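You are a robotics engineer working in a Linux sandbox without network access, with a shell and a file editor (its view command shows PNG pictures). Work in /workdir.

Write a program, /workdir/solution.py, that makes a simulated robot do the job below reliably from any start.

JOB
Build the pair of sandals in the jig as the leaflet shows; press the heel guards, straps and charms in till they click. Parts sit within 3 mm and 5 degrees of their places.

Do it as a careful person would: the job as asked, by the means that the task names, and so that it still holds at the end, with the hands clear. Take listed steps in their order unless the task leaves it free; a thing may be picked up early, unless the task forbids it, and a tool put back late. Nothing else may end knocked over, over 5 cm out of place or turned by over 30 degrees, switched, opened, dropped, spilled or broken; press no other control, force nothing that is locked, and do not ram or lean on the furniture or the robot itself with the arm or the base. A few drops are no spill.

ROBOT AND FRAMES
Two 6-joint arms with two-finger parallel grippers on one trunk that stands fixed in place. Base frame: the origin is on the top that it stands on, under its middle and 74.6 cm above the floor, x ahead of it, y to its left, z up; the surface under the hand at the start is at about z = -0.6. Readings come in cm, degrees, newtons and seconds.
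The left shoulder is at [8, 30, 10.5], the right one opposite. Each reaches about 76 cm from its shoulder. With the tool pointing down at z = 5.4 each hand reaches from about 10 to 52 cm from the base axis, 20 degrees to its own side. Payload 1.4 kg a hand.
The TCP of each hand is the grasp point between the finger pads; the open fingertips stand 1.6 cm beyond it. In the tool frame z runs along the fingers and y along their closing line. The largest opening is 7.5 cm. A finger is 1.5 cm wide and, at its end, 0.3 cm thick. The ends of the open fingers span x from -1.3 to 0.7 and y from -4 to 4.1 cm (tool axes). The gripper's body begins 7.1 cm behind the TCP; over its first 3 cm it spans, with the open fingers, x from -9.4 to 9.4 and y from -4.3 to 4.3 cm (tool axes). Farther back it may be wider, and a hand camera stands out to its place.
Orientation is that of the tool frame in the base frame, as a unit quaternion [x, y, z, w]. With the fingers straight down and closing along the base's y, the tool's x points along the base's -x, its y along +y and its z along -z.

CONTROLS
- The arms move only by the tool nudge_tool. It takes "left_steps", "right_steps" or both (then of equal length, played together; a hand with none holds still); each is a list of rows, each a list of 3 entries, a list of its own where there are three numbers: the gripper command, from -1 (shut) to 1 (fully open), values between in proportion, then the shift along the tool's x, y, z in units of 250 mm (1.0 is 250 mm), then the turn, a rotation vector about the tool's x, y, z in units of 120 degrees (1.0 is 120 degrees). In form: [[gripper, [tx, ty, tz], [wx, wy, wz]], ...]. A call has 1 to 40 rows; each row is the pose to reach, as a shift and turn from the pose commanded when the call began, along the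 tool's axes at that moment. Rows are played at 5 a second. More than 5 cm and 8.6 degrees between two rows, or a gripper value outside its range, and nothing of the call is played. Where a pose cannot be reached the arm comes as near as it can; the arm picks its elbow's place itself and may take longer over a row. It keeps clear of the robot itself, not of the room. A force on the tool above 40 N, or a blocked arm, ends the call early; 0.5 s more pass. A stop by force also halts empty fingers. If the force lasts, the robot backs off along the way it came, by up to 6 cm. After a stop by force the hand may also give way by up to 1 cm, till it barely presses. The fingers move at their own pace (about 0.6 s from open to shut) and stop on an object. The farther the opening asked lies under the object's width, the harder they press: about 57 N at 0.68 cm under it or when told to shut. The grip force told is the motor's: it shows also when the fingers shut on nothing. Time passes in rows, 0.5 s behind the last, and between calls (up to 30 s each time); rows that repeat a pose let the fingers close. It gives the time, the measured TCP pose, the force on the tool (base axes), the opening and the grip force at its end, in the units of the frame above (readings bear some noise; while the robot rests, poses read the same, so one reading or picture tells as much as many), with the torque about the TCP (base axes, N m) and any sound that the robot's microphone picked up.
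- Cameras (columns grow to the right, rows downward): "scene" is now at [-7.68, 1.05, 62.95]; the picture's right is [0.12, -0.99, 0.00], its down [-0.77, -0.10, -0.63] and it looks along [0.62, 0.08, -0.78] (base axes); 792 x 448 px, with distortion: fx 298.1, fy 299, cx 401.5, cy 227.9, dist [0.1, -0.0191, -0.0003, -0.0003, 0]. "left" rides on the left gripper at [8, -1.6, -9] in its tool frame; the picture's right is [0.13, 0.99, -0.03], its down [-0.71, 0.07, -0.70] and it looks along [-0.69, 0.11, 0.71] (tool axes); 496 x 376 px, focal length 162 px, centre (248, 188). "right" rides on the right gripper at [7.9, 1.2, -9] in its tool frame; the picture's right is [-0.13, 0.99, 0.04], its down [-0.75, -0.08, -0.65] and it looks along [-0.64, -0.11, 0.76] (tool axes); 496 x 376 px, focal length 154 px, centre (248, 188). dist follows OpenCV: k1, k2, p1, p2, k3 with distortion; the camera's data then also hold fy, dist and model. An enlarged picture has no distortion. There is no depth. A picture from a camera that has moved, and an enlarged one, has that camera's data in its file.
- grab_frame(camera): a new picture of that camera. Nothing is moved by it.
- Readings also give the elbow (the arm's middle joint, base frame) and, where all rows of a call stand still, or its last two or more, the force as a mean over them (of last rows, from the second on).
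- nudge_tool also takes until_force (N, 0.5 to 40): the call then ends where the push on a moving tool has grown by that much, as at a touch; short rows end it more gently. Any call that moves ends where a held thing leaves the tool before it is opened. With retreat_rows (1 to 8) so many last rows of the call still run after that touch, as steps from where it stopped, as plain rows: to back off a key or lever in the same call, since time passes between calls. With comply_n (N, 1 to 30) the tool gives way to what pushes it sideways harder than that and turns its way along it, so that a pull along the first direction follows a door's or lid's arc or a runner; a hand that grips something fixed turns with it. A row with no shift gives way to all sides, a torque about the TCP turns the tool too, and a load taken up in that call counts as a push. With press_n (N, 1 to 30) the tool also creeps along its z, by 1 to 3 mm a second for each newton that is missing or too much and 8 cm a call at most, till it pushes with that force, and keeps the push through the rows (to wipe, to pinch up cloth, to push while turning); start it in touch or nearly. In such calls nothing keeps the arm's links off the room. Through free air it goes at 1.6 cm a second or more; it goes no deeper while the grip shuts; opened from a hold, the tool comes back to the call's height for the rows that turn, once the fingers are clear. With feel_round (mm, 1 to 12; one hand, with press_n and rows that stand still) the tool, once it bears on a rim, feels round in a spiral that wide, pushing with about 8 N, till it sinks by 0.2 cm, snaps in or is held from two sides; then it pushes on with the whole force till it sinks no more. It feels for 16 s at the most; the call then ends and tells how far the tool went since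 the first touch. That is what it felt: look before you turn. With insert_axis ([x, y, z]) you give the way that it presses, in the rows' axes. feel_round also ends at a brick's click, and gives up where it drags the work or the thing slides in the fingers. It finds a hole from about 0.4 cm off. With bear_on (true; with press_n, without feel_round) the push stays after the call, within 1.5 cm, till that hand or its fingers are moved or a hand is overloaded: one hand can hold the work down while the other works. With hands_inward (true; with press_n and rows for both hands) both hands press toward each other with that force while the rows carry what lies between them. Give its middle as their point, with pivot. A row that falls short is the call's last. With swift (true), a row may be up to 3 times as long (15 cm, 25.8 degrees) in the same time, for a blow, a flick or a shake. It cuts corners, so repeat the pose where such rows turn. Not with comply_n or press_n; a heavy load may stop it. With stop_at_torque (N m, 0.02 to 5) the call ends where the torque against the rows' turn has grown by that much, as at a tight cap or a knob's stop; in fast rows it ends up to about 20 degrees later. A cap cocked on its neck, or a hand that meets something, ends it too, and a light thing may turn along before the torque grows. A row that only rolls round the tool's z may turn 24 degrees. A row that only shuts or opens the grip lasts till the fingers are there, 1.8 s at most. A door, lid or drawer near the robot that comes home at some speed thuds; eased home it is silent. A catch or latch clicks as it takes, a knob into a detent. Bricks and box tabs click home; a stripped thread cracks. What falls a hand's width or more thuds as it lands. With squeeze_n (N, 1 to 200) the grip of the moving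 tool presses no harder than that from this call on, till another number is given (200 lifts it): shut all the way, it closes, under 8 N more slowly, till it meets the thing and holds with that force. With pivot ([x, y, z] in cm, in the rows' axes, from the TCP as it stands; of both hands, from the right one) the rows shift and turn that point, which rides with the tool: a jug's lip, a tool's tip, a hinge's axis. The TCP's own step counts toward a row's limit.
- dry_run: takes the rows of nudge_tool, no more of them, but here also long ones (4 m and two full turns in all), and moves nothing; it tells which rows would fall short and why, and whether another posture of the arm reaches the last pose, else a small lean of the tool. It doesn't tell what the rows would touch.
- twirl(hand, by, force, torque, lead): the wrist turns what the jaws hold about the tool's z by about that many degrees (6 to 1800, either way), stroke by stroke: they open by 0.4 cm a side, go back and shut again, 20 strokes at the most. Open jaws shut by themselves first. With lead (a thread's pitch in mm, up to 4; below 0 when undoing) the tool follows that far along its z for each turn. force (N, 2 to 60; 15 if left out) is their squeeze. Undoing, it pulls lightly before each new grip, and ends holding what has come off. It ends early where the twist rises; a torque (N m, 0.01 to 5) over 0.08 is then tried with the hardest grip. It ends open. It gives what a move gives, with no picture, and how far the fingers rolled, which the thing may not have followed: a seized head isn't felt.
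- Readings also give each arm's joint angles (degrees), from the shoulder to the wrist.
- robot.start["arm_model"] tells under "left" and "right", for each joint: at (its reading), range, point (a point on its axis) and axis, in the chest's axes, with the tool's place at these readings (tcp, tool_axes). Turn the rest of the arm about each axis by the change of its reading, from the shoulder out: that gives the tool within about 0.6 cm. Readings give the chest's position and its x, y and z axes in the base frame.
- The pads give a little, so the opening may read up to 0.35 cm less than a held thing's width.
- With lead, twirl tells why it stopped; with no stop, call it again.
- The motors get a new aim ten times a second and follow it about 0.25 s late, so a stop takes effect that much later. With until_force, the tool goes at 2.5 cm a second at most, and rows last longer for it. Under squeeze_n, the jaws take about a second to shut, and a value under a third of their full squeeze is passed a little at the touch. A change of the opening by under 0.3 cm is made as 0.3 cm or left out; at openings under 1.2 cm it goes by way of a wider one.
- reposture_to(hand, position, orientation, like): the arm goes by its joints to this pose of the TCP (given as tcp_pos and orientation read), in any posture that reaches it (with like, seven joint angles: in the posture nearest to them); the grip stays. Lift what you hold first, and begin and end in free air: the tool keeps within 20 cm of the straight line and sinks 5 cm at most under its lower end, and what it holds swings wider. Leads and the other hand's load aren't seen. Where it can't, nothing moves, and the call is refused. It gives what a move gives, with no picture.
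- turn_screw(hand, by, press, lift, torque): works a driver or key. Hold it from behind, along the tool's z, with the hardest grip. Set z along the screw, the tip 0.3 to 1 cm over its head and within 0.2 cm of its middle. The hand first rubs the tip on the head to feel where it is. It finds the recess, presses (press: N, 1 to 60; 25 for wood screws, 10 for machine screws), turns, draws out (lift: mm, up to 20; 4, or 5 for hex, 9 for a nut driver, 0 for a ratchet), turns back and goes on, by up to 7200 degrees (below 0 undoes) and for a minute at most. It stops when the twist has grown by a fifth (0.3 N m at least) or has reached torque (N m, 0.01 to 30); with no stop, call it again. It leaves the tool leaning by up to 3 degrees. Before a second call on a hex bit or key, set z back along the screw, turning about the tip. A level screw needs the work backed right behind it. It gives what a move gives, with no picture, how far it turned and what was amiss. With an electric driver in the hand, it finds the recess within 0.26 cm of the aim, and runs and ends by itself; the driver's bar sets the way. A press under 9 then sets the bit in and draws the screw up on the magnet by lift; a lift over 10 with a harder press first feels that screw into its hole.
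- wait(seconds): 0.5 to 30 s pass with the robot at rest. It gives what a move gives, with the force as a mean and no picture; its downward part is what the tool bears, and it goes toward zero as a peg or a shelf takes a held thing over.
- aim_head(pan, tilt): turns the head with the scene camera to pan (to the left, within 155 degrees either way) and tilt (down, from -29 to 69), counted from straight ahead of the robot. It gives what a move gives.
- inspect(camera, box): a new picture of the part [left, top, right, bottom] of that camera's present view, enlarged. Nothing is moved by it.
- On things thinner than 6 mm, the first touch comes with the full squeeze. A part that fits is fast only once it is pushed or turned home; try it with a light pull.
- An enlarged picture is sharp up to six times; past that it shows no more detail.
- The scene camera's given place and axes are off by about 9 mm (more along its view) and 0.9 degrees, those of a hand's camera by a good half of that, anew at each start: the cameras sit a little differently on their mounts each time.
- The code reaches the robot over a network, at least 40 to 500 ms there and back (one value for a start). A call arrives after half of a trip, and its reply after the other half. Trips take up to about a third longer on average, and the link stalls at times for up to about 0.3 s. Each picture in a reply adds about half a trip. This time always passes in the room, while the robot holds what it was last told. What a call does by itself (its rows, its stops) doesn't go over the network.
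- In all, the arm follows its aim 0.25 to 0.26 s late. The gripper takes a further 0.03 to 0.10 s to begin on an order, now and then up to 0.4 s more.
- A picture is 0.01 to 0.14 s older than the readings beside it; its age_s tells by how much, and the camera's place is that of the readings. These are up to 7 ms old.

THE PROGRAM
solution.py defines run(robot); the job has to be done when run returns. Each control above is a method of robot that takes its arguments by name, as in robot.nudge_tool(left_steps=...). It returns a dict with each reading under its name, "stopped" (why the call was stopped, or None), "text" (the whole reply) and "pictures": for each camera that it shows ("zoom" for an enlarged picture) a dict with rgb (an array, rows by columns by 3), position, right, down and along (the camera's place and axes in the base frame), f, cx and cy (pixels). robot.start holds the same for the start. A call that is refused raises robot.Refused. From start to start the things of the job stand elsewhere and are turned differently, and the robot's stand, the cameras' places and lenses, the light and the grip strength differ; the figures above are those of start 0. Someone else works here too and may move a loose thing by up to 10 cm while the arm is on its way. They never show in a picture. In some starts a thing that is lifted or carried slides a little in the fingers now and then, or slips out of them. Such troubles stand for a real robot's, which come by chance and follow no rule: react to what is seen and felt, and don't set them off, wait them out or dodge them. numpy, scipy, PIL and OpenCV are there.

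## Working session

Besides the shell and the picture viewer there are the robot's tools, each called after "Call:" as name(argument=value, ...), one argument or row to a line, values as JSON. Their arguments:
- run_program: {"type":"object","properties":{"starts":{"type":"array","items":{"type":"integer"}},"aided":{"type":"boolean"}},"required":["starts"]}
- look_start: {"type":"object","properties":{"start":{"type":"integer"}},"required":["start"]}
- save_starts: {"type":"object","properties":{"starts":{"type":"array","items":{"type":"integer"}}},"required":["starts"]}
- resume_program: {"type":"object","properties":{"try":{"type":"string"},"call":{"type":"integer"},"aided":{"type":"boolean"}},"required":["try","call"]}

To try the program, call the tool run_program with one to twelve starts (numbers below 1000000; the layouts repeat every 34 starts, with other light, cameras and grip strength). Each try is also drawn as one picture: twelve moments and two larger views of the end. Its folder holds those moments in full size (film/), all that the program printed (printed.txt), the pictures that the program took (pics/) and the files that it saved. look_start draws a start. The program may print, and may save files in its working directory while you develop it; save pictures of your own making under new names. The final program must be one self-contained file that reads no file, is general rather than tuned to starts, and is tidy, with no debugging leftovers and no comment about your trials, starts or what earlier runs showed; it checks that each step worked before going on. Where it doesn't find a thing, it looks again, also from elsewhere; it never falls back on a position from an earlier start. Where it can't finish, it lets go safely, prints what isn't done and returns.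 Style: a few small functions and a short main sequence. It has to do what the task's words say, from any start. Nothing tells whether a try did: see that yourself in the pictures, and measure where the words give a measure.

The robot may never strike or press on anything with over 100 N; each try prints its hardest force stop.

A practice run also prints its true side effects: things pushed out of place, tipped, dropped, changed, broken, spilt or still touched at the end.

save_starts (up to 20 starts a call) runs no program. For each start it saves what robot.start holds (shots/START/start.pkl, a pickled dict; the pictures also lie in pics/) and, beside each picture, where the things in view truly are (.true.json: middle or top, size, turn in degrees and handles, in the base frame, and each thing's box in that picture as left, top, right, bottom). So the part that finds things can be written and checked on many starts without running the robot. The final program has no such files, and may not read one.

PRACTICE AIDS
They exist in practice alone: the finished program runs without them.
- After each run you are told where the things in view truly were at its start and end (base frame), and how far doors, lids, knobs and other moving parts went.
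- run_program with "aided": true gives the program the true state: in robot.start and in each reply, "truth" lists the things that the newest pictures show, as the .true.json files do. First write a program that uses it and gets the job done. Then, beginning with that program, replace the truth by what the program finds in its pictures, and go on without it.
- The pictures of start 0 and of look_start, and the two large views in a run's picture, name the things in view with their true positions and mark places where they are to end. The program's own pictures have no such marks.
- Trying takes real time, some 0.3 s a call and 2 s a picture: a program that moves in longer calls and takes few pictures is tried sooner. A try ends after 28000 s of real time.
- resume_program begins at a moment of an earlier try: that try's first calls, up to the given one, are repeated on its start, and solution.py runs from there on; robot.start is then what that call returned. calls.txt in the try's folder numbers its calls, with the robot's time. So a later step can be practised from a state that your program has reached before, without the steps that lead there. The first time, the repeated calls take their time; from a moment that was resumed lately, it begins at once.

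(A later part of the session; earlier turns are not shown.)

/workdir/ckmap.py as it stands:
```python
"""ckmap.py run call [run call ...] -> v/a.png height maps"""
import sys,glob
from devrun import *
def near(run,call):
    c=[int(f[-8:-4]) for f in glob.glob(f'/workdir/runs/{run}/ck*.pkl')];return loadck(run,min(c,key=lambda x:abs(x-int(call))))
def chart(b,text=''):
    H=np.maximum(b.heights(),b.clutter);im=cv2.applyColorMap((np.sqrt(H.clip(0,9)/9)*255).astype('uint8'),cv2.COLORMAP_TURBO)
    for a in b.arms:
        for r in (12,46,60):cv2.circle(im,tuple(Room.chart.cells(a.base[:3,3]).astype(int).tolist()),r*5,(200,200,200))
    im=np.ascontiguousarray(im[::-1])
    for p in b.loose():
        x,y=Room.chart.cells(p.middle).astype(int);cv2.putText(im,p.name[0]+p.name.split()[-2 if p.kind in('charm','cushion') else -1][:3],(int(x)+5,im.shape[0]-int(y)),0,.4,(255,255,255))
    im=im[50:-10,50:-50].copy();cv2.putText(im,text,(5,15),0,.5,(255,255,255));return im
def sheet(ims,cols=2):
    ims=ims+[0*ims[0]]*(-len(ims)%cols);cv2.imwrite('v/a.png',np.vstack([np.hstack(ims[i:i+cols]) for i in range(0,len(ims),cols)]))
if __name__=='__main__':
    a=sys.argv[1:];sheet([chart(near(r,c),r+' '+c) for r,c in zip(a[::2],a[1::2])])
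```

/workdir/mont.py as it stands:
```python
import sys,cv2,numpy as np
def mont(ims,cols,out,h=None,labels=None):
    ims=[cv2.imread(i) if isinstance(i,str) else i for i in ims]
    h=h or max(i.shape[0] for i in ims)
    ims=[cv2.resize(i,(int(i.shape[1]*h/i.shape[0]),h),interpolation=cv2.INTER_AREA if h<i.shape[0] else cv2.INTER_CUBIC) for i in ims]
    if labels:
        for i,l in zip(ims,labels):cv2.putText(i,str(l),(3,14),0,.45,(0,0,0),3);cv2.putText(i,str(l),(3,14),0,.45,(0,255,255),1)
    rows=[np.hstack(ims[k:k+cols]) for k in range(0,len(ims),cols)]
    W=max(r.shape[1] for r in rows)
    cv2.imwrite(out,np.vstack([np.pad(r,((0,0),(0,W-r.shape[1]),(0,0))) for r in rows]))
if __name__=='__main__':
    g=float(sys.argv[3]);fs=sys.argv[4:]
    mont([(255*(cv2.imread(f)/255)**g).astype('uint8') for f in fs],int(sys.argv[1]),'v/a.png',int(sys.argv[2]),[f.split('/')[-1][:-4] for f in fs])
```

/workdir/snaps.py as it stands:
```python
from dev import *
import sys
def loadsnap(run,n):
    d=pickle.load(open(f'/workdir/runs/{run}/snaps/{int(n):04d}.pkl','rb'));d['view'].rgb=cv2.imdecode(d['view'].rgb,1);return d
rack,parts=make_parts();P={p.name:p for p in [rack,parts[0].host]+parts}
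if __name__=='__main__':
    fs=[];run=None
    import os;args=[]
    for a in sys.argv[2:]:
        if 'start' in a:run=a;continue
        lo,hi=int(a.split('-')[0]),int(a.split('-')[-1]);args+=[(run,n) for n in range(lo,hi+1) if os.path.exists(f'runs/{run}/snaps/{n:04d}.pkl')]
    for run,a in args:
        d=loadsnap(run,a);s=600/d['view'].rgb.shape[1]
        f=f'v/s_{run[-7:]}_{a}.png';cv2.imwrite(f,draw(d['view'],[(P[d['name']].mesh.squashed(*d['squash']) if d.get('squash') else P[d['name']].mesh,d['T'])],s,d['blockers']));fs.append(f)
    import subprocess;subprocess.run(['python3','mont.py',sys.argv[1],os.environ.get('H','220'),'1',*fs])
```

Call:
run_program(
  starts=[141,144,145,147,148,154,157,159,166,168],
)

```text
start 141: the program ran to its end; ended at 930 s after 515 calls; force stops 0; side effects: none; picture: runs/049_start141/film.png
truly, at the start (base frame, cm): left-foot sandal sole middle [16.7, 15.5, 0.9], turned 87.0 degrees; round heel cushion middle [64.6, -34.7, 0.3], turned 146.0 degrees; square toe cushion middle [40.1, 5.8, 0.3], turned -141.0 degrees; left-foot footbed middle [15.1, 1.3, 0.3], turned 70.0 degrees; right-foot sandal sole middle [58.6, -61.6, 0.9], turned 164.0 degrees; round heel cushion middle [69.0, -18.3, 0.3], turned 61.0 degrees; square toe cushion middle [34.6, 11.0, 0.3], turned -9.0 degrees; right-foot footbed middle [23.8, -35.3, 0.3], turned -159.0 degrees; orange heel guard middle [18.9, -19.2, 0.9], turned 96.0 degrees; orange sandal strap middle [31.5, 1.3, 2.2], turned 1.0 degrees; yellow star charm middle [27.1, -37.4, 1.5], turned -27.0 degrees; blue ball charm middle [49.0, 1.5, 0.6], turned 64.0 degrees; white cloud charm middle [23.4, -25.4, 0.4], turned 72.0 degrees; teal heel guard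 middle [23.6, -6.2, 0.9], turned 174.0 degrees; teal sandal strap middle [54.1, -35.0, 2.2], turned -127.0 degrees; purple flower charm middle [67.1, -21.6, 0.6], turned 95.0 degrees
truly, at the end (base frame, cm): left-foot sandal sole middle [16.7, 15.5, 0.9], turned 87.0 degrees; round heel cushion middle [58.0, -31.9, 0.3], turned 146.0 degrees; square toe cushion middle [40.1, 5.8, 0.3], turned -141.0 degrees; left-foot footbed middle [15.1, 1.3, 0.3], turned 70.0 degrees; right-foot sandal sole middle [60.2, -58.9, 0.9], turned -172.0 degrees; round heel cushion middle [59.4, -21.7, 0.3], turned 61.0 degrees; square toe cushion middle [34.6, 11.0, 0.3], turned -9.0 degrees; right-foot footbed middle [23.8, -35.3, 0.3], turned -159.0 degrees; orange heel guard middle [18.9, -19.2, 0.9], turned 96.0 degrees; orange sandal strap middle [31.5, 1.3, 2.2], turned 1.0 degrees; yellow star charm middle [27.1, -37.4, 1.5], turned -27.0 degrees; blue ball charm middle [49.0, 1.5, 0.6], turned 64.0 degrees; white cloud charm middle [23.4, -25.4, 0.4], turned 72.0 degrees; teal heel guard middle [23.6, -6.2, 0.9], turned 174.0 degrees; teal sandal strap middle [54.1, -35.0, 2.2], turned -127.0 degrees; purple flower charm middle [66.8, -21.7, 0.6], turned 96.0 degrees

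start 144: the program ran to its end; ended at 351 s after 168 calls; force stops 0; side effects: none; picture: runs/049_start144/film.png
truly, at the start (base frame, cm): left-foot sandal sole middle [22.4, -30.5, 0.7], turned 135.0 degrees; round heel cushion middle [15.5, 31.9, 0.1], turned -112.0 degrees; square toe cushion middle [44.9, 35.6, 0.1], turned -55.0 degrees; left-foot footbed middle [18.7, 1.1, 0.1], turned -117.0 degrees; right-foot sandal sole middle [40.1, 60.1, 0.7], turned 119.0 degrees; round heel cushion middle [19.2, 21.3, 0.1], turned 69.0 degrees; square toe cushion middle [21.4, 14.7, 0.1], turned 76.0 degrees; right-foot footbed middle [22.4, 49.1, 0.1], turned 130.0 degrees; orange heel guard middle [23.1, 9.7, 0.7], turned 17.0 degrees; orange sandal strap middle [40.6, 49.0, 2.0], turned -16.0 degrees; yellow star charm middle [37.3, 0.9, 0.4], turned -57.0 degrees; blue ball charm middle [45.6, -9.5, 0.4], turned 124.0 degrees; white cloud charm middle [53.6, -1.3, 0.2], turned -40.0 degrees; teal heel guard middle [20.1, 37.7, 0.7], turned -113.0 degrees; teal sandal strap middle [63.6, 13.2, 2.0], turned -75.0 degrees; purple flower charm middle [37.1, 23.6, 0.8], turned -68.0 degrees
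truly, at the end (base frame, cm): left-foot sandal sole middle [22.4, -30.5, 0.7], turned 135.0 degrees; round heel cushion middle [20.9, 28.7, 0.1], turned -120.0 degrees; square toe cushion middle [44.9, 35.6, 0.1], turned -55.0 degrees; left-foot footbed middle [18.7, 1.1, 0.1], turned -117.0 degrees; right-foot sandal sole middle [40.1, 60.1, 0.7], turned 119.0 degrees; round heel cushion middle [19.2, 21.3, 0.1], turned 69.0 degrees; square toe cushion middle [21.4, 14.7, 0.1], turned 76.0 degrees; right-foot footbed middle [22.4, 49.1, 0.1], turned 130.0 degrees; orange heel guard middle [23.1, 9.7, 0.7], turned 17.0 degrees; orange sandal strap middle [40.6, 49.0, 2.0], turned -16.0 degrees; yellow star charm middle [37.3, 0.9, 0.4], turned -57.0 degrees; blue ball charm middle [45.6, -9.5, 0.4], turned 124.0 degrees; white cloud charm middle [52.6, -7.1, 0.2], turned -44.0 degrees; teal heel guard middle [21.2, 39.2, 0.7], turned -116.0 degrees; teal sandal strap middle [63.6, 13.2, 2.0], turned -75.0 degrees; purple flower charm middle [37.1, 23.6, 0.8], turned -68.0 degrees

start 145: the program ran to its end; ended at 755 s after 407 calls; force stops 0; side effects: none; picture: runs/049_start145/film.png
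truly, at the start (base frame, cm): left-foot sandal sole middle [55.0, -31.1, 0.1], turned 17.0 degrees; round heel cushion middle [17.7, 13.9, -0.6], turned -138.0 degrees; square toe cushion middle [20.5, -1.0, -0.6], turned 65.0 degrees; left-foot footbed middle [13.6, 46.0, -0.5], turned 169.0 degrees; right-foot sandal sole middle [31.0, 36.7, 0.1], turned -87.0 degrees; round heel cushion middle [43.3, -22.3, -0.6], turned 76.0 degrees; square toe cushion middle [14.6, 30.7, -0.6], turned 31.0 degrees; right-foot footbed middle [23.1, -20.5, -0.5], turned -113.0 degrees; orange heel guard middle [60.6, 7.4, 0.1], turned 147.0 degrees; orange sandal strap middle [39.1, 29.7, 1.3], turned -164.0 degrees; yellow star charm middle [26.6, -6.0, -0.3], turned 94.0 degrees; blue ball charm middle [38.1, 4.9, 0.1], turned 149.0 degrees; white cloud charm middle [47.7, 17.2, -0.4], turned -130.0 degrees; teal heel guard middle [59.5, -11.3, 0.1], turned 14.0 degrees; teal sandal strap middle [20.5, -37.0, 1.3], turned 93.0 degrees; red heart charm middle [61.5, -5.0, -0.2], turned -64.0 degrees
truly, at the end (base frame, cm): left-foot sandal sole middle [55.0, -31.1, 0.1], turned 17.0 degrees; round heel cushion middle [17.7, 13.9, -0.6], turned -138.0 degrees; square toe cushion middle [20.5, -1.0, -0.6], turned 65.0 degrees; right-foot sandal sole middle [31.0, 36.7, 0.1], turned -87.0 degrees; round heel cushion middle [43.3, -22.3, -0.6], turned 76.0 degrees; square toe cushion middle [16.5, 24.9, -0.6], turned -9.0 degrees; right-foot footbed middle [23.1, -20.5, -0.5], turned -113.0 degrees; orange heel guard middle [60.6, 7.4, 0.1], turned 147.0 degrees; orange sandal strap middle [39.1, 29.7, 1.3], turned -164.0 degrees; yellow star charm middle [26.6, -6.0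, -0.3], turned 94.0 degrees; blue ball charm middle [38.1, 4.9, 0.1], turned 149.0 degrees; white cloud charm middle [47.7, 17.2, -0.4], turned -130.0 degrees; teal heel guard middle [59.5, -11.3, 0.1], turned 14.0 degrees; teal sandal strap middle [20.5, -37.0, 1.3], turned 93.0 degrees; red heart charm middle [54.2, -6.4, -0.2], turned -41.0 degrees; green diamond charm middle [44.1, -7.6, -0.3], turned -94.0 degrees

start 147: the program ran to its end; ended at 516 s after 241 calls; force stops 0; side effects: none; picture: runs/049_start147/film.png
truly, at the start (base frame, cm): left-foot sandal sole middle [23.8, -26.5, 0.3], turned -165.0 degrees; round heel cushion middle [22.6, 21.4, -0.4], turned 46.0 degrees; square toe cushion middle [40.9, 34.1, -0.4], turned -26.0 degrees; left-foot footbed middle [36.1, 49.4, -0.3], turned -81.0 degrees; right-foot sandal sole middle [41.8, 62.0, 0.3], turned 85.0 degrees; round heel cushion middle [20.1, 4.2, -0.4], turned 12.0 degrees; square toe cushion middle [18.2, 25.1, -0.4], turned 176.0 degrees; right-foot footbed middle [34.5, -11.9, -0.3], turned 0.0 degrees; orange heel guard middle [22.6, 38.1, 0.3], turned 20.0 degrees; orange sandal strap middle [55.8, 32.4, 1.5], turned 31.0 degrees; yellow star charm middle [65.4, 7.2, -0.1], turned 85.0 degrees; blue ball charm middle [54.8, 25.6, -0.1], turned -77.0 degrees; white cloud charm middle [25.4, 30.5, -0.2], turned 95.0 degrees; teal heel guard middle [62.0, 3.2, 0.3], turned 102.0 degrees; teal sandal strap middle [47.1, -11.7, 1.5], turned -162.0 degrees; purple flower charm middle [46.3, 10.4, 0.3], turned -11.0 degrees
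truly, at the end (base frame, cm): left-foot sandal sole middle [23.8, -26.5, 0.3], turned -165.0 degrees; round heel cushion middle [22.6, 21.4, -0.4], turned 46.0 degrees; square toe cushion middle [40.9, 34.1, -0.4], turned -26.0 degrees; left-foot footbed middle [36.1, 49.4, -0.3], turned -81.0 degrees; right-foot sandal sole middle [41.8, 62.0, 0.3], turned 85.0 degrees; round heel cushion middle [20.1, 4.2, -0.4], turned 12.0 degrees; square toe cushion middle [18.2, 25.1, -0.4], turned 176.0 degrees; right-foot footbed middle [34.5, -11.9, -0.3], turned 0.0 degrees; orange heel guard middle [22.6, 38.1, 0.3], turned 20.0 degrees; orange sandal strap middle [55.8, 32.4, 1.5], turned 31.0 degrees; yellow star charm middle [65.4, 7.2, -0.1], turned 85.0 degrees; blue ball charm middle [54.8, 25.6, -0.1], turned -77.0 degrees; white cloud charm middle [25.4, 30.5, -0.2], turned 95.0 degrees; teal heel guard middle [53.6, -3.3, 0.3], turned 118.0 degrees; teal sandal strap middle [47.1, -11.7, 1.5], turned -162.0 degrees; purple flower charm middle [46.3, 10.4, 0.3], turned -11.0 degrees

start 148: the program ran to its end; ended at 258 s after 143 calls; force stops 0; side effects: none; picture: runs/049_start148/film.png
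truly, at the start (base frame, cm): left-foot sandal sole middle [28.8, -40.9, 0.7], turned -141.0 degrees; round heel cushion middle [28.5, 23.0, 0.0], turned -136.0 degrees; square toe cushion middle [22.0, 52.5, 0.0], turned -118.0 degrees; left-foot footbed middle [30.5, 31.7, 0.1], turned -83.0 degrees; right-foot sandal sole middle [35.9, 39.8, 0.7], turned -90.0 degrees; round heel cushion middle [60.8, 0.7, 0.0], turned -154.0 degrees; square toe cushion middle [13.6, 1.4, 0.0], turned -151.0 degrees; right-foot footbed middle [27.6, -22.8, 0.1], turned -46.0 degrees; orange heel guard middle [60.8, 8.1, 0.7], turned 174.0 degrees; orange sandal strap middle [42.8, 20.2, 1.9], turned 66.0 degrees; yellow star charm middle [20.6, -2.9, 0.3], turned -5.0 degrees; blue ball charm middle [35.5, -0.9, 0.7], turned -11.0 degrees; white cloud charm middle [31.7, -20.7, 1.1], turned 102.0 degrees; teal heel guard middle [57.0, -22.4, 0.7], turned -76.0 degrees; teal sandal strap middle [51.7, -14.8, 1.9], turned -125.0 degrees; purple flower charm middle [37.2, 14.6, 0.3], turned 87.0 degrees
truly, at the end (base frame, cm): left-foot sandal sole middle [28.8, -40.9, 0.7], turned -141.0 degrees; round heel cushion middle [28.5, 23.0, 0.0], turned -136.0 degrees; square toe cushion middle [22.0, 52.5, 0.0], turned -118.0 degrees; left-foot footbed middle [30.5, 31.7, 0.1], turned -83.0 degrees; right-foot sandal sole middle [35.9, 39.8, 0.7], turned -90.0 degrees; round heel cushion middle [56.3, 3.0, 0.0], turned -155.0 degrees; square toe cushion middle [13.6, 1.4, 0.0], turned -151.0 degrees; right-foot footbed middle [27.6, -22.8, 0.1], turned -46.0 degrees; orange heel guard middle [60.8, 8.1, 0.7], turned 174.0 degrees; orange sandal strap middle [42.8, 20.2, 1.9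], turned 66.0 degrees; yellow star charm middle [20.6, -2.9, 0.3], turned -5.0 degrees; blue ball charm middle [35.5, -0.9, 0.7], turned -11.0 degrees; white cloud charm middle [31.7, -20.7, 1.1], turned 102.0 degrees; teal heel guard middle [57.0, -22.4, 0.7], turned -76.0 degrees; teal sandal strap middle [51.7, -14.8, 1.9], turned -125.0 degrees; purple flower charm middle [37.2, 14.6, 0.3], turned 87.0 degrees

start 154: the program ran to its end; ended at 495 s after 255 calls; force stops 0; side effects: none; picture: runs/049_start154/film.png
truly, at the start (base frame, cm): left-foot sandal sole middle [15.8, -48.2, 0.7], turned -100.0 degrees; round heel cushion middle [7.3, -5.9, 0.1], turned -110.0 degrees; square toe cushion middle [14.7, 7.1, 0.1], turned 100.0 degrees; left-foot footbed middle [35.2, 25.1, 0.1], turned -109.0 degrees; right-foot sandal sole middle [38.0, 38.8, 0.7], turned 90.0 degrees; round heel cushion middle [36.6, -34.8, 0.1], turned 72.0 degrees; square toe cushion middle [49.6, -16.0, 0.1], turned -25.0 degrees; right-foot footbed middle [23.8, -28.5, 0.1], turned -123.0 degrees; orange heel guard middle [15.5, -3.9, 0.7], turned -108.0 degrees; orange sandal strap middle [53.8, -0.1, 2.0], turned -81.0 degrees; yellow star charm middle [31.5, -10.4, 0.8], turned -100.0 degrees; blue ball charm middle [18.1, 3.3, 0.4], turned -44.0 degrees; white cloud charm middle [35.1, -18.9, 0.2], turned -53.0 degrees; teal heel guard middle [-2.5, -26.9, 0.7], turned -22.0 degrees; teal sandal strap middle [39.4, -27.1, 2.0], turned -158.0 degrees; purple flower charm middle [47.2, -20.5, 0.4], turned 92.0 degrees
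truly, at the end (base frame, cm): left-foot sandal sole middle [15.8, -48.2, 0.7], turned -100.0 degrees; round heel cushion middle [7.3, -5.9, 0.1], turned -110.0 degrees; square toe cushion middle [14.7, 7.1, 0.1], turned 100.0 degrees; left-foot footbed middle [35.2, 25.1, 0.1], turned -109.0 degrees; right-foot sandal sole middle [38.0, 38.8, 0.7], turned 90.0 degrees; round heel cushion middle [36.6, -34.8, 0.1], turned 72.0 degrees; square toe cushion middle [49.6, -16.0, 0.1], turned -25.0 degrees; right-foot footbed middle [23.8, -28.5, 0.1], turned -123.0 degrees; orange heel guard middle [15.5, -3.9, 0.7], turned -108.0 degrees; orange sandal strap middle [53.8, -0.1, 2.0], turned -81.0 degrees; yellow star charm middle [31.5, -10.4, 0.8], turned -100.0 degrees; blue ball charm middle [18.1, 3.3, 0.4], turned -44.0 degrees; white cloud charm middle [35.1, -18.9, 0.2], turned -53.0 degrees; teal heel guard middle [-2.7, -27.2, 0.7], turned -5.0 degrees; teal sandal strap middle [39.4, -27.1, 2.0], turned -158.0 degrees; purple flower charm middle [47.2, -20.5, 0.4], turned 92.0 degrees

start 157: the program ran to its end; ended at 639 s after 254 calls; force stops 0; side effects: none; picture: runs/049_start157/film.png
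truly, at the start (base frame, cm): left-foot sandal sole middle [52.4, -40.3, 0.4], turned -171.0 degrees; round heel cushion middle [16.1, 12.1, -0.3], turned 171.0 degrees; square toe cushion middle [38.0, 24.0, -0.3], turned -77.0 degrees; left-foot footbed middle [24.0, 26.4, -0.2], turned -98.0 degrees; round heel cushion middle [14.9, -27.4, -0.3], turned -49.0 degrees; square toe cushion middle [12.4, 2.8, -0.3], turned -1.0 degrees; right-foot footbed middle [32.3, -29.2, -0.2], turned -42.0 degrees; orange heel guard middle [58.7, -8.6, 0.4], turned -160.0 degrees; orange sandal strap middle [55.6, 10.2, 1.6], turned 122.0 degrees; yellow star charm middle [25.2, 19.2, 0.0], turned -30.0 degrees; blue ball charm middle [41.6, -8.8, 0.0], turned -161.0 degrees; white cloud charm middle [25.5, -19.7, -0.1], turned -168.0 degrees; teal heel guard middle [17.1, -1.7, 0.4], turned -159.0 degrees; teal sandal strap middle [37.8, 34.1, 1.6], turned -155.0 degrees; purple flower charm middle [56.6, -1.7, 0.0], turned 55.0 degrees; red heart charm middle [29.0, -10.9, 0.1], turned 58.0 degrees
truly, at the end (base frame, cm): left-foot sandal sole middle [52.4, -40.3, 0.4], turned -171.0 degrees; round heel cushion middle [16.1, 12.1, -0.3], turned 171.0 degrees; square toe cushion middle [38.0, 24.0, -0.3], turned -77.0 degrees; left-foot footbed middle [24.0, 26.4, -0.2], turned -98.0 degrees; right-foot sandal sole middle [18.8, 41.8, 0.4], turned -47.0 degrees; round heel cushion middle [15.8, -21.9, -0.3], turned -39.0 degrees; square toe cushion middle [12.4, 2.8, -0.3], turned -1.0 degrees; right-foot footbed middle [32.3, -29.2, -0.2], turned -42.0 degrees; orange heel guard middle [58.7, -8.6, 0.4], turned -160.0 degrees; orange sandal strap middle [37.5,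 -42.1, 1.6], turned -18.0 degrees; yellow star charm middle [25.2, 19.2, 0.0], turned -30.0 degrees; blue ball charm middle [41.6, -8.8, 0.0], turned -161.0 degrees; white cloud charm middle [25.5, -19.7, -0.1], turned -168.0 degrees; teal heel guard middle [17.1, -1.7, 0.4], turned -159.0 degrees; teal sandal strap middle [37.8, 34.1, 1.6], turned -155.0 degrees; purple flower charm middle [56.6, -1.7, 0.0], turned 55.0 degrees

start 159: the program ran to its end; ended at 664 s after 255 calls; force stops 0; side effects: none; picture: runs/049_start159/film.png
truly, at the start (base frame, cm): left-foot sandal sole middle [32.2, 58.0, 0.6], turned 70.0 degrees; round heel cushion middle [17.8, 27.1, 0.0], turned -86.0 degrees; square toe cushion middle [11.4, 23.4, 0.0], turned -175.0 degrees; left-foot footbed middle [29.3, 47.8, 0.0], turned -71.0 degrees; right-foot sandal sole middle [24.7, -23.6, 0.6], turned 112.0 degrees; round heel cushion middle [14.6, 6.9, 0.0], turned -176.0 degrees; square toe cushion middle [17.3, 12.0, 0.0], turned 166.0 degrees; right-foot footbed middle [36.7, -11.0, 0.0], turned 90.0 degrees; orange heel guard middle [19.4, 67.5, 0.7], turned -25.0 degrees; orange sandal strap middle [20.5, 38.4, 1.9], turned 45.0 degrees; yellow star charm middle [53.0, 23.4, 0.3], turned -80.0 degrees; white cloud charm middle [35.6, 43.2, 0.1], turned -144.0 degrees; teal heel guard middle [58.8, 16.1, 0.7], turned 135.0 degrees; teal sandal strap middle [30.5, 2.5, 1.9], turned 121.0 degrees; purple flower charm middle [18.1, 32.9, 0.3], turned -6.0 degrees; red heart charm middle [10.6, 7.7, 0.3], turned -111.0 degrees
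truly, at the end (base frame, cm): left-foot sandal sole middle [32.2, 58.0, 0.6], turned 70.0 degrees; round heel cushion middle [19.2, -4.6, 0.0], turned 123.0 degrees; square toe cushion middle [11.4, 23.4, 0.0], turned -175.0 degrees; left-foot footbed middle [29.3, 47.8, 0.0], turned -71.0 degrees; right-foot sandal sole middle [24.7, -23.6, 0.6], turned 112.0 degrees; round heel cushion middle [14.6, 6.9, 0.0], turned -176.0 degrees; square toe cushion middle [37.3, 38.5, 0.0], turned 94.0 degrees; right-foot footbed middle [36.7, -11.0, 0.0], turned 90.0 degrees; orange sandal strap middle [22.5, 1.8, 1.9], turned -86.0 degrees; yellow star charm middle [53.0, 23.4, 0.3], turned -80.0 degrees; blue ball charm middle [12.3, 39.0, 0.3], turned 72.0 degrees; white cloud charm middle [35.6, 43.2, 0.1], turned -144.0 degrees; teal heel guard middle [58.8, 16.1, 0.7], turned 135.0 degrees; teal sandal strap middle [30.5, 2.5, 1.9], turned 121.0 degrees; red heart charm middle [10.6, 7.7, 0.3], turned -111.0 degrees; green diamond charm middle [41.5, 43.2, 0.3], turned 163.0 degrees

start 166: the program ran to its end; ended at 663 s after 309 calls; force stops 0; side effects: none; picture: runs/049_start166/film.png
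truly, at the start (base frame, cm): left-foot sandal sole middle [33.4, -27.0, 1.0], turned -83.0 degrees; round heel cushion middle [19.1, 18.9, 0.4], turned -29.0 degrees; square toe cushion middle [20.8, 36.3, 0.4], turned -130.0 degrees; left-foot footbed middle [47.6, 46.7, 0.4], turned 77.0 degrees; right-foot sandal sole middle [40.9, 61.9, 1.0], turned -134.0 degrees; round heel cushion middle [28.5, 1.2, 0.4], turned -16.0 degrees; square toe cushion middle [13.9, 26.2, 0.4], turned 72.0 degrees; right-foot footbed middle [45.5, -14.0, 0.4], turned 74.0 degrees; orange heel guard middle [14.5, 45.7, 1.0], turned -97.0 degrees; orange sandal strap middle [52.1, 34.0, 2.3], turned -68.0 degrees; yellow star charm middle [60.2, 5.2, 0.7], turned -23.0 degrees; blue ball charm middle [25.9, 22.8, 0.7], turned -54.0 degrees; white cloud charm middle [60.4, 11.2, 0.5], turned 154.0 degrees; teal heel guard middle [62.6, 23.1, 1.0], turned -89.0 degrees; teal sandal strap middle [28.0, -15.0, 2.3], turned -106.0 degrees; purple flower charm middle [29.2, 33.9, 0.7], turned 133.0 degrees
truly, at the end (base frame, cm): left-foot sandal sole middle [33.4, -27.0, 1.0], turned -83.0 degrees; round heel cushion middle [19.1, 18.9, 0.4], turned -29.0 degrees; square toe cushion middle [20.8, 36.3, 0.4], turned -130.0 degrees; left-foot footbed middle [47.6, 46.7, 0.4], turned 77.0 degrees; right-foot sandal sole middle [40.9, 61.9, 1.0], turned -134.0 degrees; round heel cushion middle [28.5, 1.2, 0.4], turned -16.0 degrees; square toe cushion middle [13.9, 26.2, 0.4], turned 72.0 degrees; right-foot footbed middle [45.5, -14.0, 0.4], turned 74.0 degrees; orange sandal strap middle [52.1, 34.0, 2.3], turned -68.0 degrees; yellow star charm middle [60.2, 5.2, 0.7], turned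 -23.0 degrees; blue ball charm middle [25.9, 22.8, 0.7], turned -54.0 degrees; white cloud charm middle [60.3, 15.0, 0.5], turned 107.0 degrees; teal heel guard middle [62.6, 23.1, 1.0], turned -89.0 degrees; teal sandal strap middle [28.0, -15.0, 2.3], turned -106.0 degrees; purple flower charm middle [29.2, 33.9, 0.7], turned 133.0 degrees; red heart charm middle [19.4, 8.0, 0.7], turned 159.0 degrees

start 168: the program ran to its end; ended at 274 s after 142 calls; force stops 0; side effects: none; picture: runs/049_start168/film.png
truly, at the start (base frame, cm): left-foot sandal sole middle [50.4, 62.1, 1.1], turned 0.0 degrees; round heel cushion middle [25.9, 7.9, 0.4], turned 149.0 degrees; square toe cushion middle [29.7, 27.6, 0.4], turned -81.0 degrees; left-foot footbed middle [38.9, -9.9, 0.5], turned 111.0 degrees; right-foot sandal sole middle [26.8, -20.2, 1.1], turned -88.0 degrees; round heel cushion middle [17.5, 24.8, 0.4], turned -87.0 degrees; square toe cushion middle [53.4, -3.2, 0.4], turned -174.0 degrees; right-foot footbed middle [25.2, 43.4, 0.5], turned 23.0 degrees; orange heel guard middle [13.8, 15.5, 1.1], turned 141.0 degrees; orange sandal strap middle [63.7, 18.1, 2.3], turned 143.0 degrees; yellow star charm middle [65.3, 7.3, 0.7], turned 20.0 degrees; blue ball charm middle [53.9, 36.1, 0.7], turned 32.0 degrees; white cloud charm middle [42.0, 3.1, 0.6], turned -123.0 degrees; teal heel guard middle [38.9, 41.7, 1.1], turned -130.0 degrees; teal sandal strap middle [14.1, -5.0, 2.3], turned -82.0 degrees; purple flower charm middle [54.9, -3.7, 1.5], turned 51.0 degrees
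truly, at the end (base frame, cm): left-foot sandal sole middle [50.4, 62.1, 1.1], turned 0.0 degrees; round heel cushion middle [25.9, 7.9, 0.4], turned 149.0 degrees; square toe cushion middle [29.7, 27.6, 0.4], turned -81.0 degrees; left-foot footbed middle [38.9, -9.9, 0.5], turned 111.0 degrees; right-foot sandal sole middle [26.8, -20.2, 1.1], turned -88.0 degrees; round heel cushion middle [17.5, 24.8, 0.4], turned -87.0 degrees; square toe cushion middle [53.4, -3.2, 0.4], turned -174.0 degrees; right-foot footbed middle [25.2, 43.4, 0.5], turned 23.0 degrees; orange heel guard middle [13.8, 15.5, 1.1], turned 141.0 degrees; orange sandal strap middle [63.7, 18.1, 2.3], turned 143.0 degrees; yellow star charm middle [62.1, 9.9, 0.7], turned 81.0 degrees; blue ball charm middle [53.9, 36.1, 0.7], turned 32.0 degrees; white cloud charm middle [42.0, 3.1, 0.6], turned -123.0 degrees; teal heel guard middle [38.9, 41.7, 1.1], turned -130.0 degrees; teal sandal strap middle [14.1, -5.0, 2.3], turned -82.0 degrees; purple flower charm middle [54.9, -3.7, 1.5], turned 51.0 degrees
```

```bash
cd /workdir; for s in 141 144 145 147 148 154 157 159 166 168; do cp runs/049_start$s/layout.pkl layouts/$((s-136)).pkl; done; ./R 049; python3 ckmap.py 049_start141 600 049_start147 300 049_start159 300 049_start166 400
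```

```text
141 514 O|wclo ll<gone@123>l24<gone@235>l33<unseen@372> GAVE@372 |rsol SS<moved@406>S|lrou S|rrou S<gone@462>lS<gone@488>lS|pflo 
144 167 O|lrou S<gone@135>l|lsqu |wclo S<moved@150><gone@159>l
145 406 O|lfoo l7|wclo l10<gone@202>l8<gone@252>l10<gone@331> GAVE@331 |rrou |rsqu S<short@350>S<gone@377>l|rhea S
147 240 O|lrou |tgua SS<gone@162>lSS<gone@208>lS<gone@237> GAVE@237 |ysta 
148 142 O|lrou S|rrou |rsqu 
154 253 O|rrou |tgua S<short@131>S<gone@143>l7S<gone@208>l6 GAVE@253 
157 253 O|lrou |rrou S<gone@151>l|gdia Sa<moved@180>SaS<moved@233>S<nohand@249><nohand@253> GAVE@253 
159 254 O|bbal l7|lsqu aa<way@172>aa<nohand@233><nohand@237><nohand@245><nohand@249> GAVE@249 |tgua |bbal 
166 308 O|lrou |lsqu <gone@140>l38<unseen@292> GAVE@292 |rrou |wclo S
168 141 O|lrou |rrou |rsqu |ysta S
```

View /workdir/v/a.png

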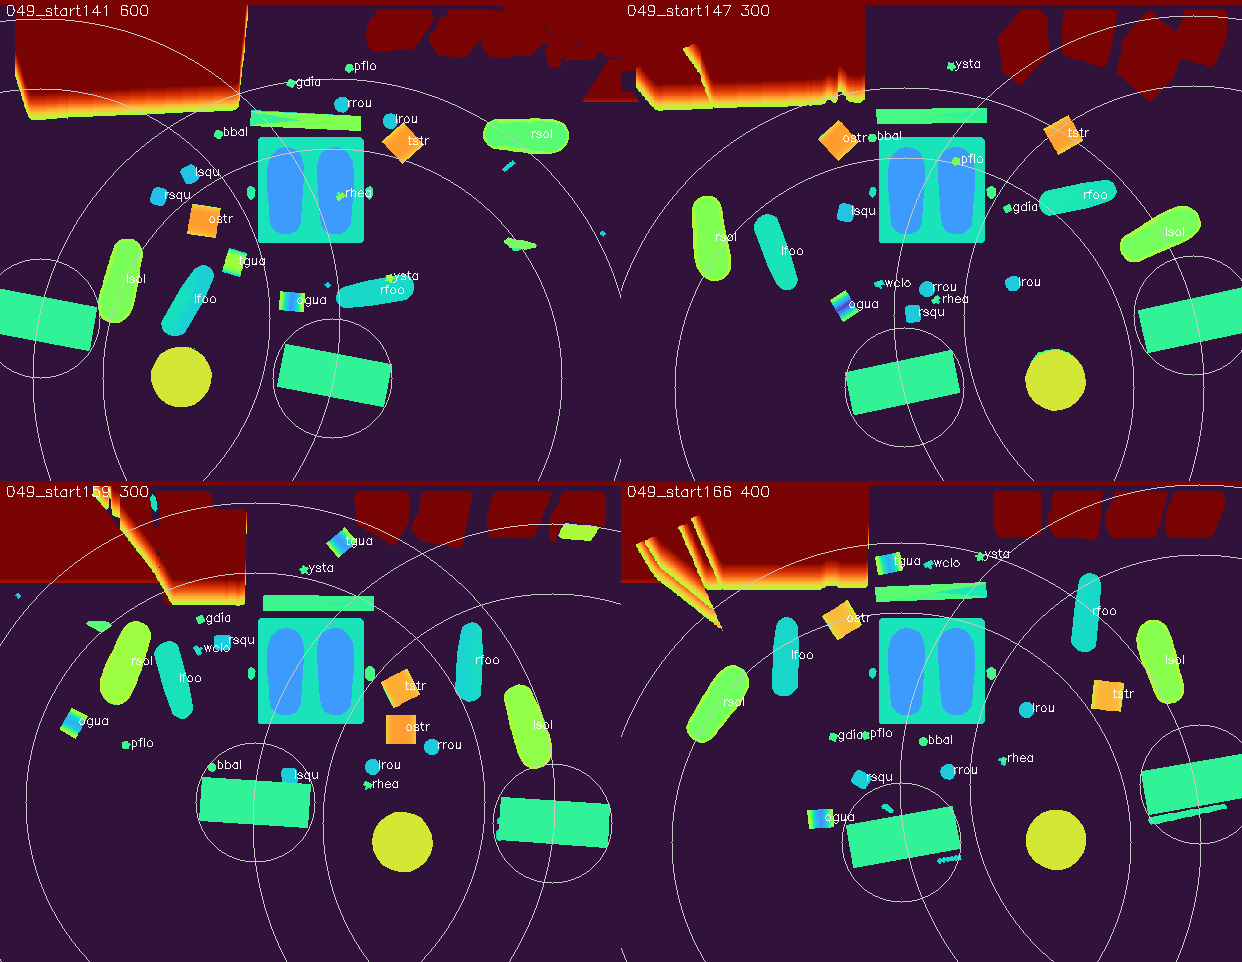

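```bash
cd /workdir; for x in "141 110 124" "141 228 236" "145 195 203" "145 245 253" "166 130 141" "154 118 210" "147 118 238"; do set -- $x; echo "--- $1"; W=125 ./L 049_start$1 "felt\|STOP\|TROUBLE\|refit\|look_o" | awk -v a=$2 -v b=$3 '$1>=a&&$1<b'| sed 's/; the comm.*//; s/\(rec .*\) \[.*\]/\1/; s/teal guard/tg/; s/white cloud/wc/;s/tilt//; s/low//' | tr '\n' ';'; echo; done; H=170 python3 snaps.py 7 049_start141 113-123 049_start145 196-202 049_start166 134-142 049_start154 136-143
```

```text
--- 141
113 == wc real 168 cpu 24;119 rec wc .32  48.15  1.37 ;119 rec wc .32  48.15  1.37 SLANT;121 rec wc .42  107.0  3.28 ;121 rec wc .42  107.0  3.28 SLANT;123 rec wc .33  96.99  .36 ;123 rec wc .33  96.99  .36 SLANT;
--- 141

--- 145
198 rec wc .1  44.1  2.06 ;200 rec wc .25  89.96  -.17 ;200 rec wc .25  89.96  -.17 SLANT;202 rec wc .1  86.76  2.38 ;
--- 145
246 rec wc .34  54.83  .2 ;246 rec wc .34  54.83  .2 SLANT;249 rec wc .23  93.33  -.09 ;249 rec wc .23  93.33  -.09 SLANT;252 rec wc .34  48.14  .27 ;252 rec wc .34  48.14  .27 SLANT;
--- 166
132 TEXT right hand out of reach, approached as far as the arm can: row 9 (row 9: the arm would meet the other arm; short by ;135 TEXT right hand out of reach, approached as far as the arm can: row 2 (row 2: the arm would meet the other arm; short by ;138 TEXT right hand out of reach, approached as far as the arm can: row 20 (row 20: the arm would meet the other arm; short b;
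--- 154
119 rec red heart .73  46.31  .25 ;122 rec purple fer .85  1.05 low .05 ;123 rec right square .89  .19  -.09 ;123 == right round real 222 cpu 34;125 rec right round 1.05  .35  .01 ;126 rec teal strap .75  .61  -.08 ;126 == tg real 229 cpu 36;128 rec tg 1.03  90.27  -.09 ;128 shove tg right [28.38 -29.87 1.05] [2.42 -1.4 .] 35.48 side -.44 axis .96;129 TEXT right hand out of reach, approached as far as the arm can: row 6 (row 6: the arm would meet the robot's body; short ;133 rec tg 1.03  90.25  -.07 ;133 shove tg right [28.43 -29.88 1.05] [2.42 -1.4 .] 36.35 side -.49 axis .96;196 rec tg 1.02  90.47  -.05 ;198 rec tg 1.02  90.35  -.03 ;198 shove tg right [28.47 -30.15 1.04] [4.16 -2.4 .] 42.77 side -.48 axis .96;
--- 147
118 rec right square .77  5.58  -.57 ;120 rec purple fer .86  1.46 low .29 ;120 == left round real 186 cpu 36;122 rec left round 1.01  1.35  -.03 ;122 == tg real 191 cpu 37;124 rec tg .91  90.05  -.1 ;124 shove tg left [8.61 22.81 1.05] [.6 -2.22 .] 44.17 side .65 axis .99;139 rec tg .79  89.94  -.16 ;139 shove tg left [8.71 21.45 1.04] [7.62 -4.4 .] 38.45 side -.42 axis .7;156 rec tg .07  89.87  -.32 ;158 rec tg .25  74.18  -.51 ;158 rec tg .25  74.18  -.51 SLANT;162 rec tg .02  92.9  .16 ;166 rec tg .72  89.72  -.26 ;171 rec tg .76  90.11  .01 ;171 shove tg left [12.11 22.41 1.04] [4.4 -7.62 .] 38.21 side .6 axis .98;184 rec tg .95  89.97  -.17 ;184 shove tg right [14.46 18.16 1.04] [4.4 -7.62 .] 41.12 side .63 axis 1.0;202 rec tg .15  5.28  -.18 ;204 rec tg .15  80.94  -1.93 ;208 rec tg .11  85.27  .51 ;213 rec tg .84  90.57  -.15 ;215 rec tg .95  89.94  -.09 ;215 shove tg left [14.97 17.47 1.04] [4.4 -7.62 .] 43.38 side .61 axis 1.0;231 rec tg .23  94.6  2.38 ;231 rec tg .23  94.6  2.38 SLANT;235 rec tg .06  85.99  -.14 ;237 rec tg .2  90.12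  .78 ;237 rec tg .23  49.37  .12 SLANT;237 GAVE UP;237 == yel star real 370 cpu 59;
```

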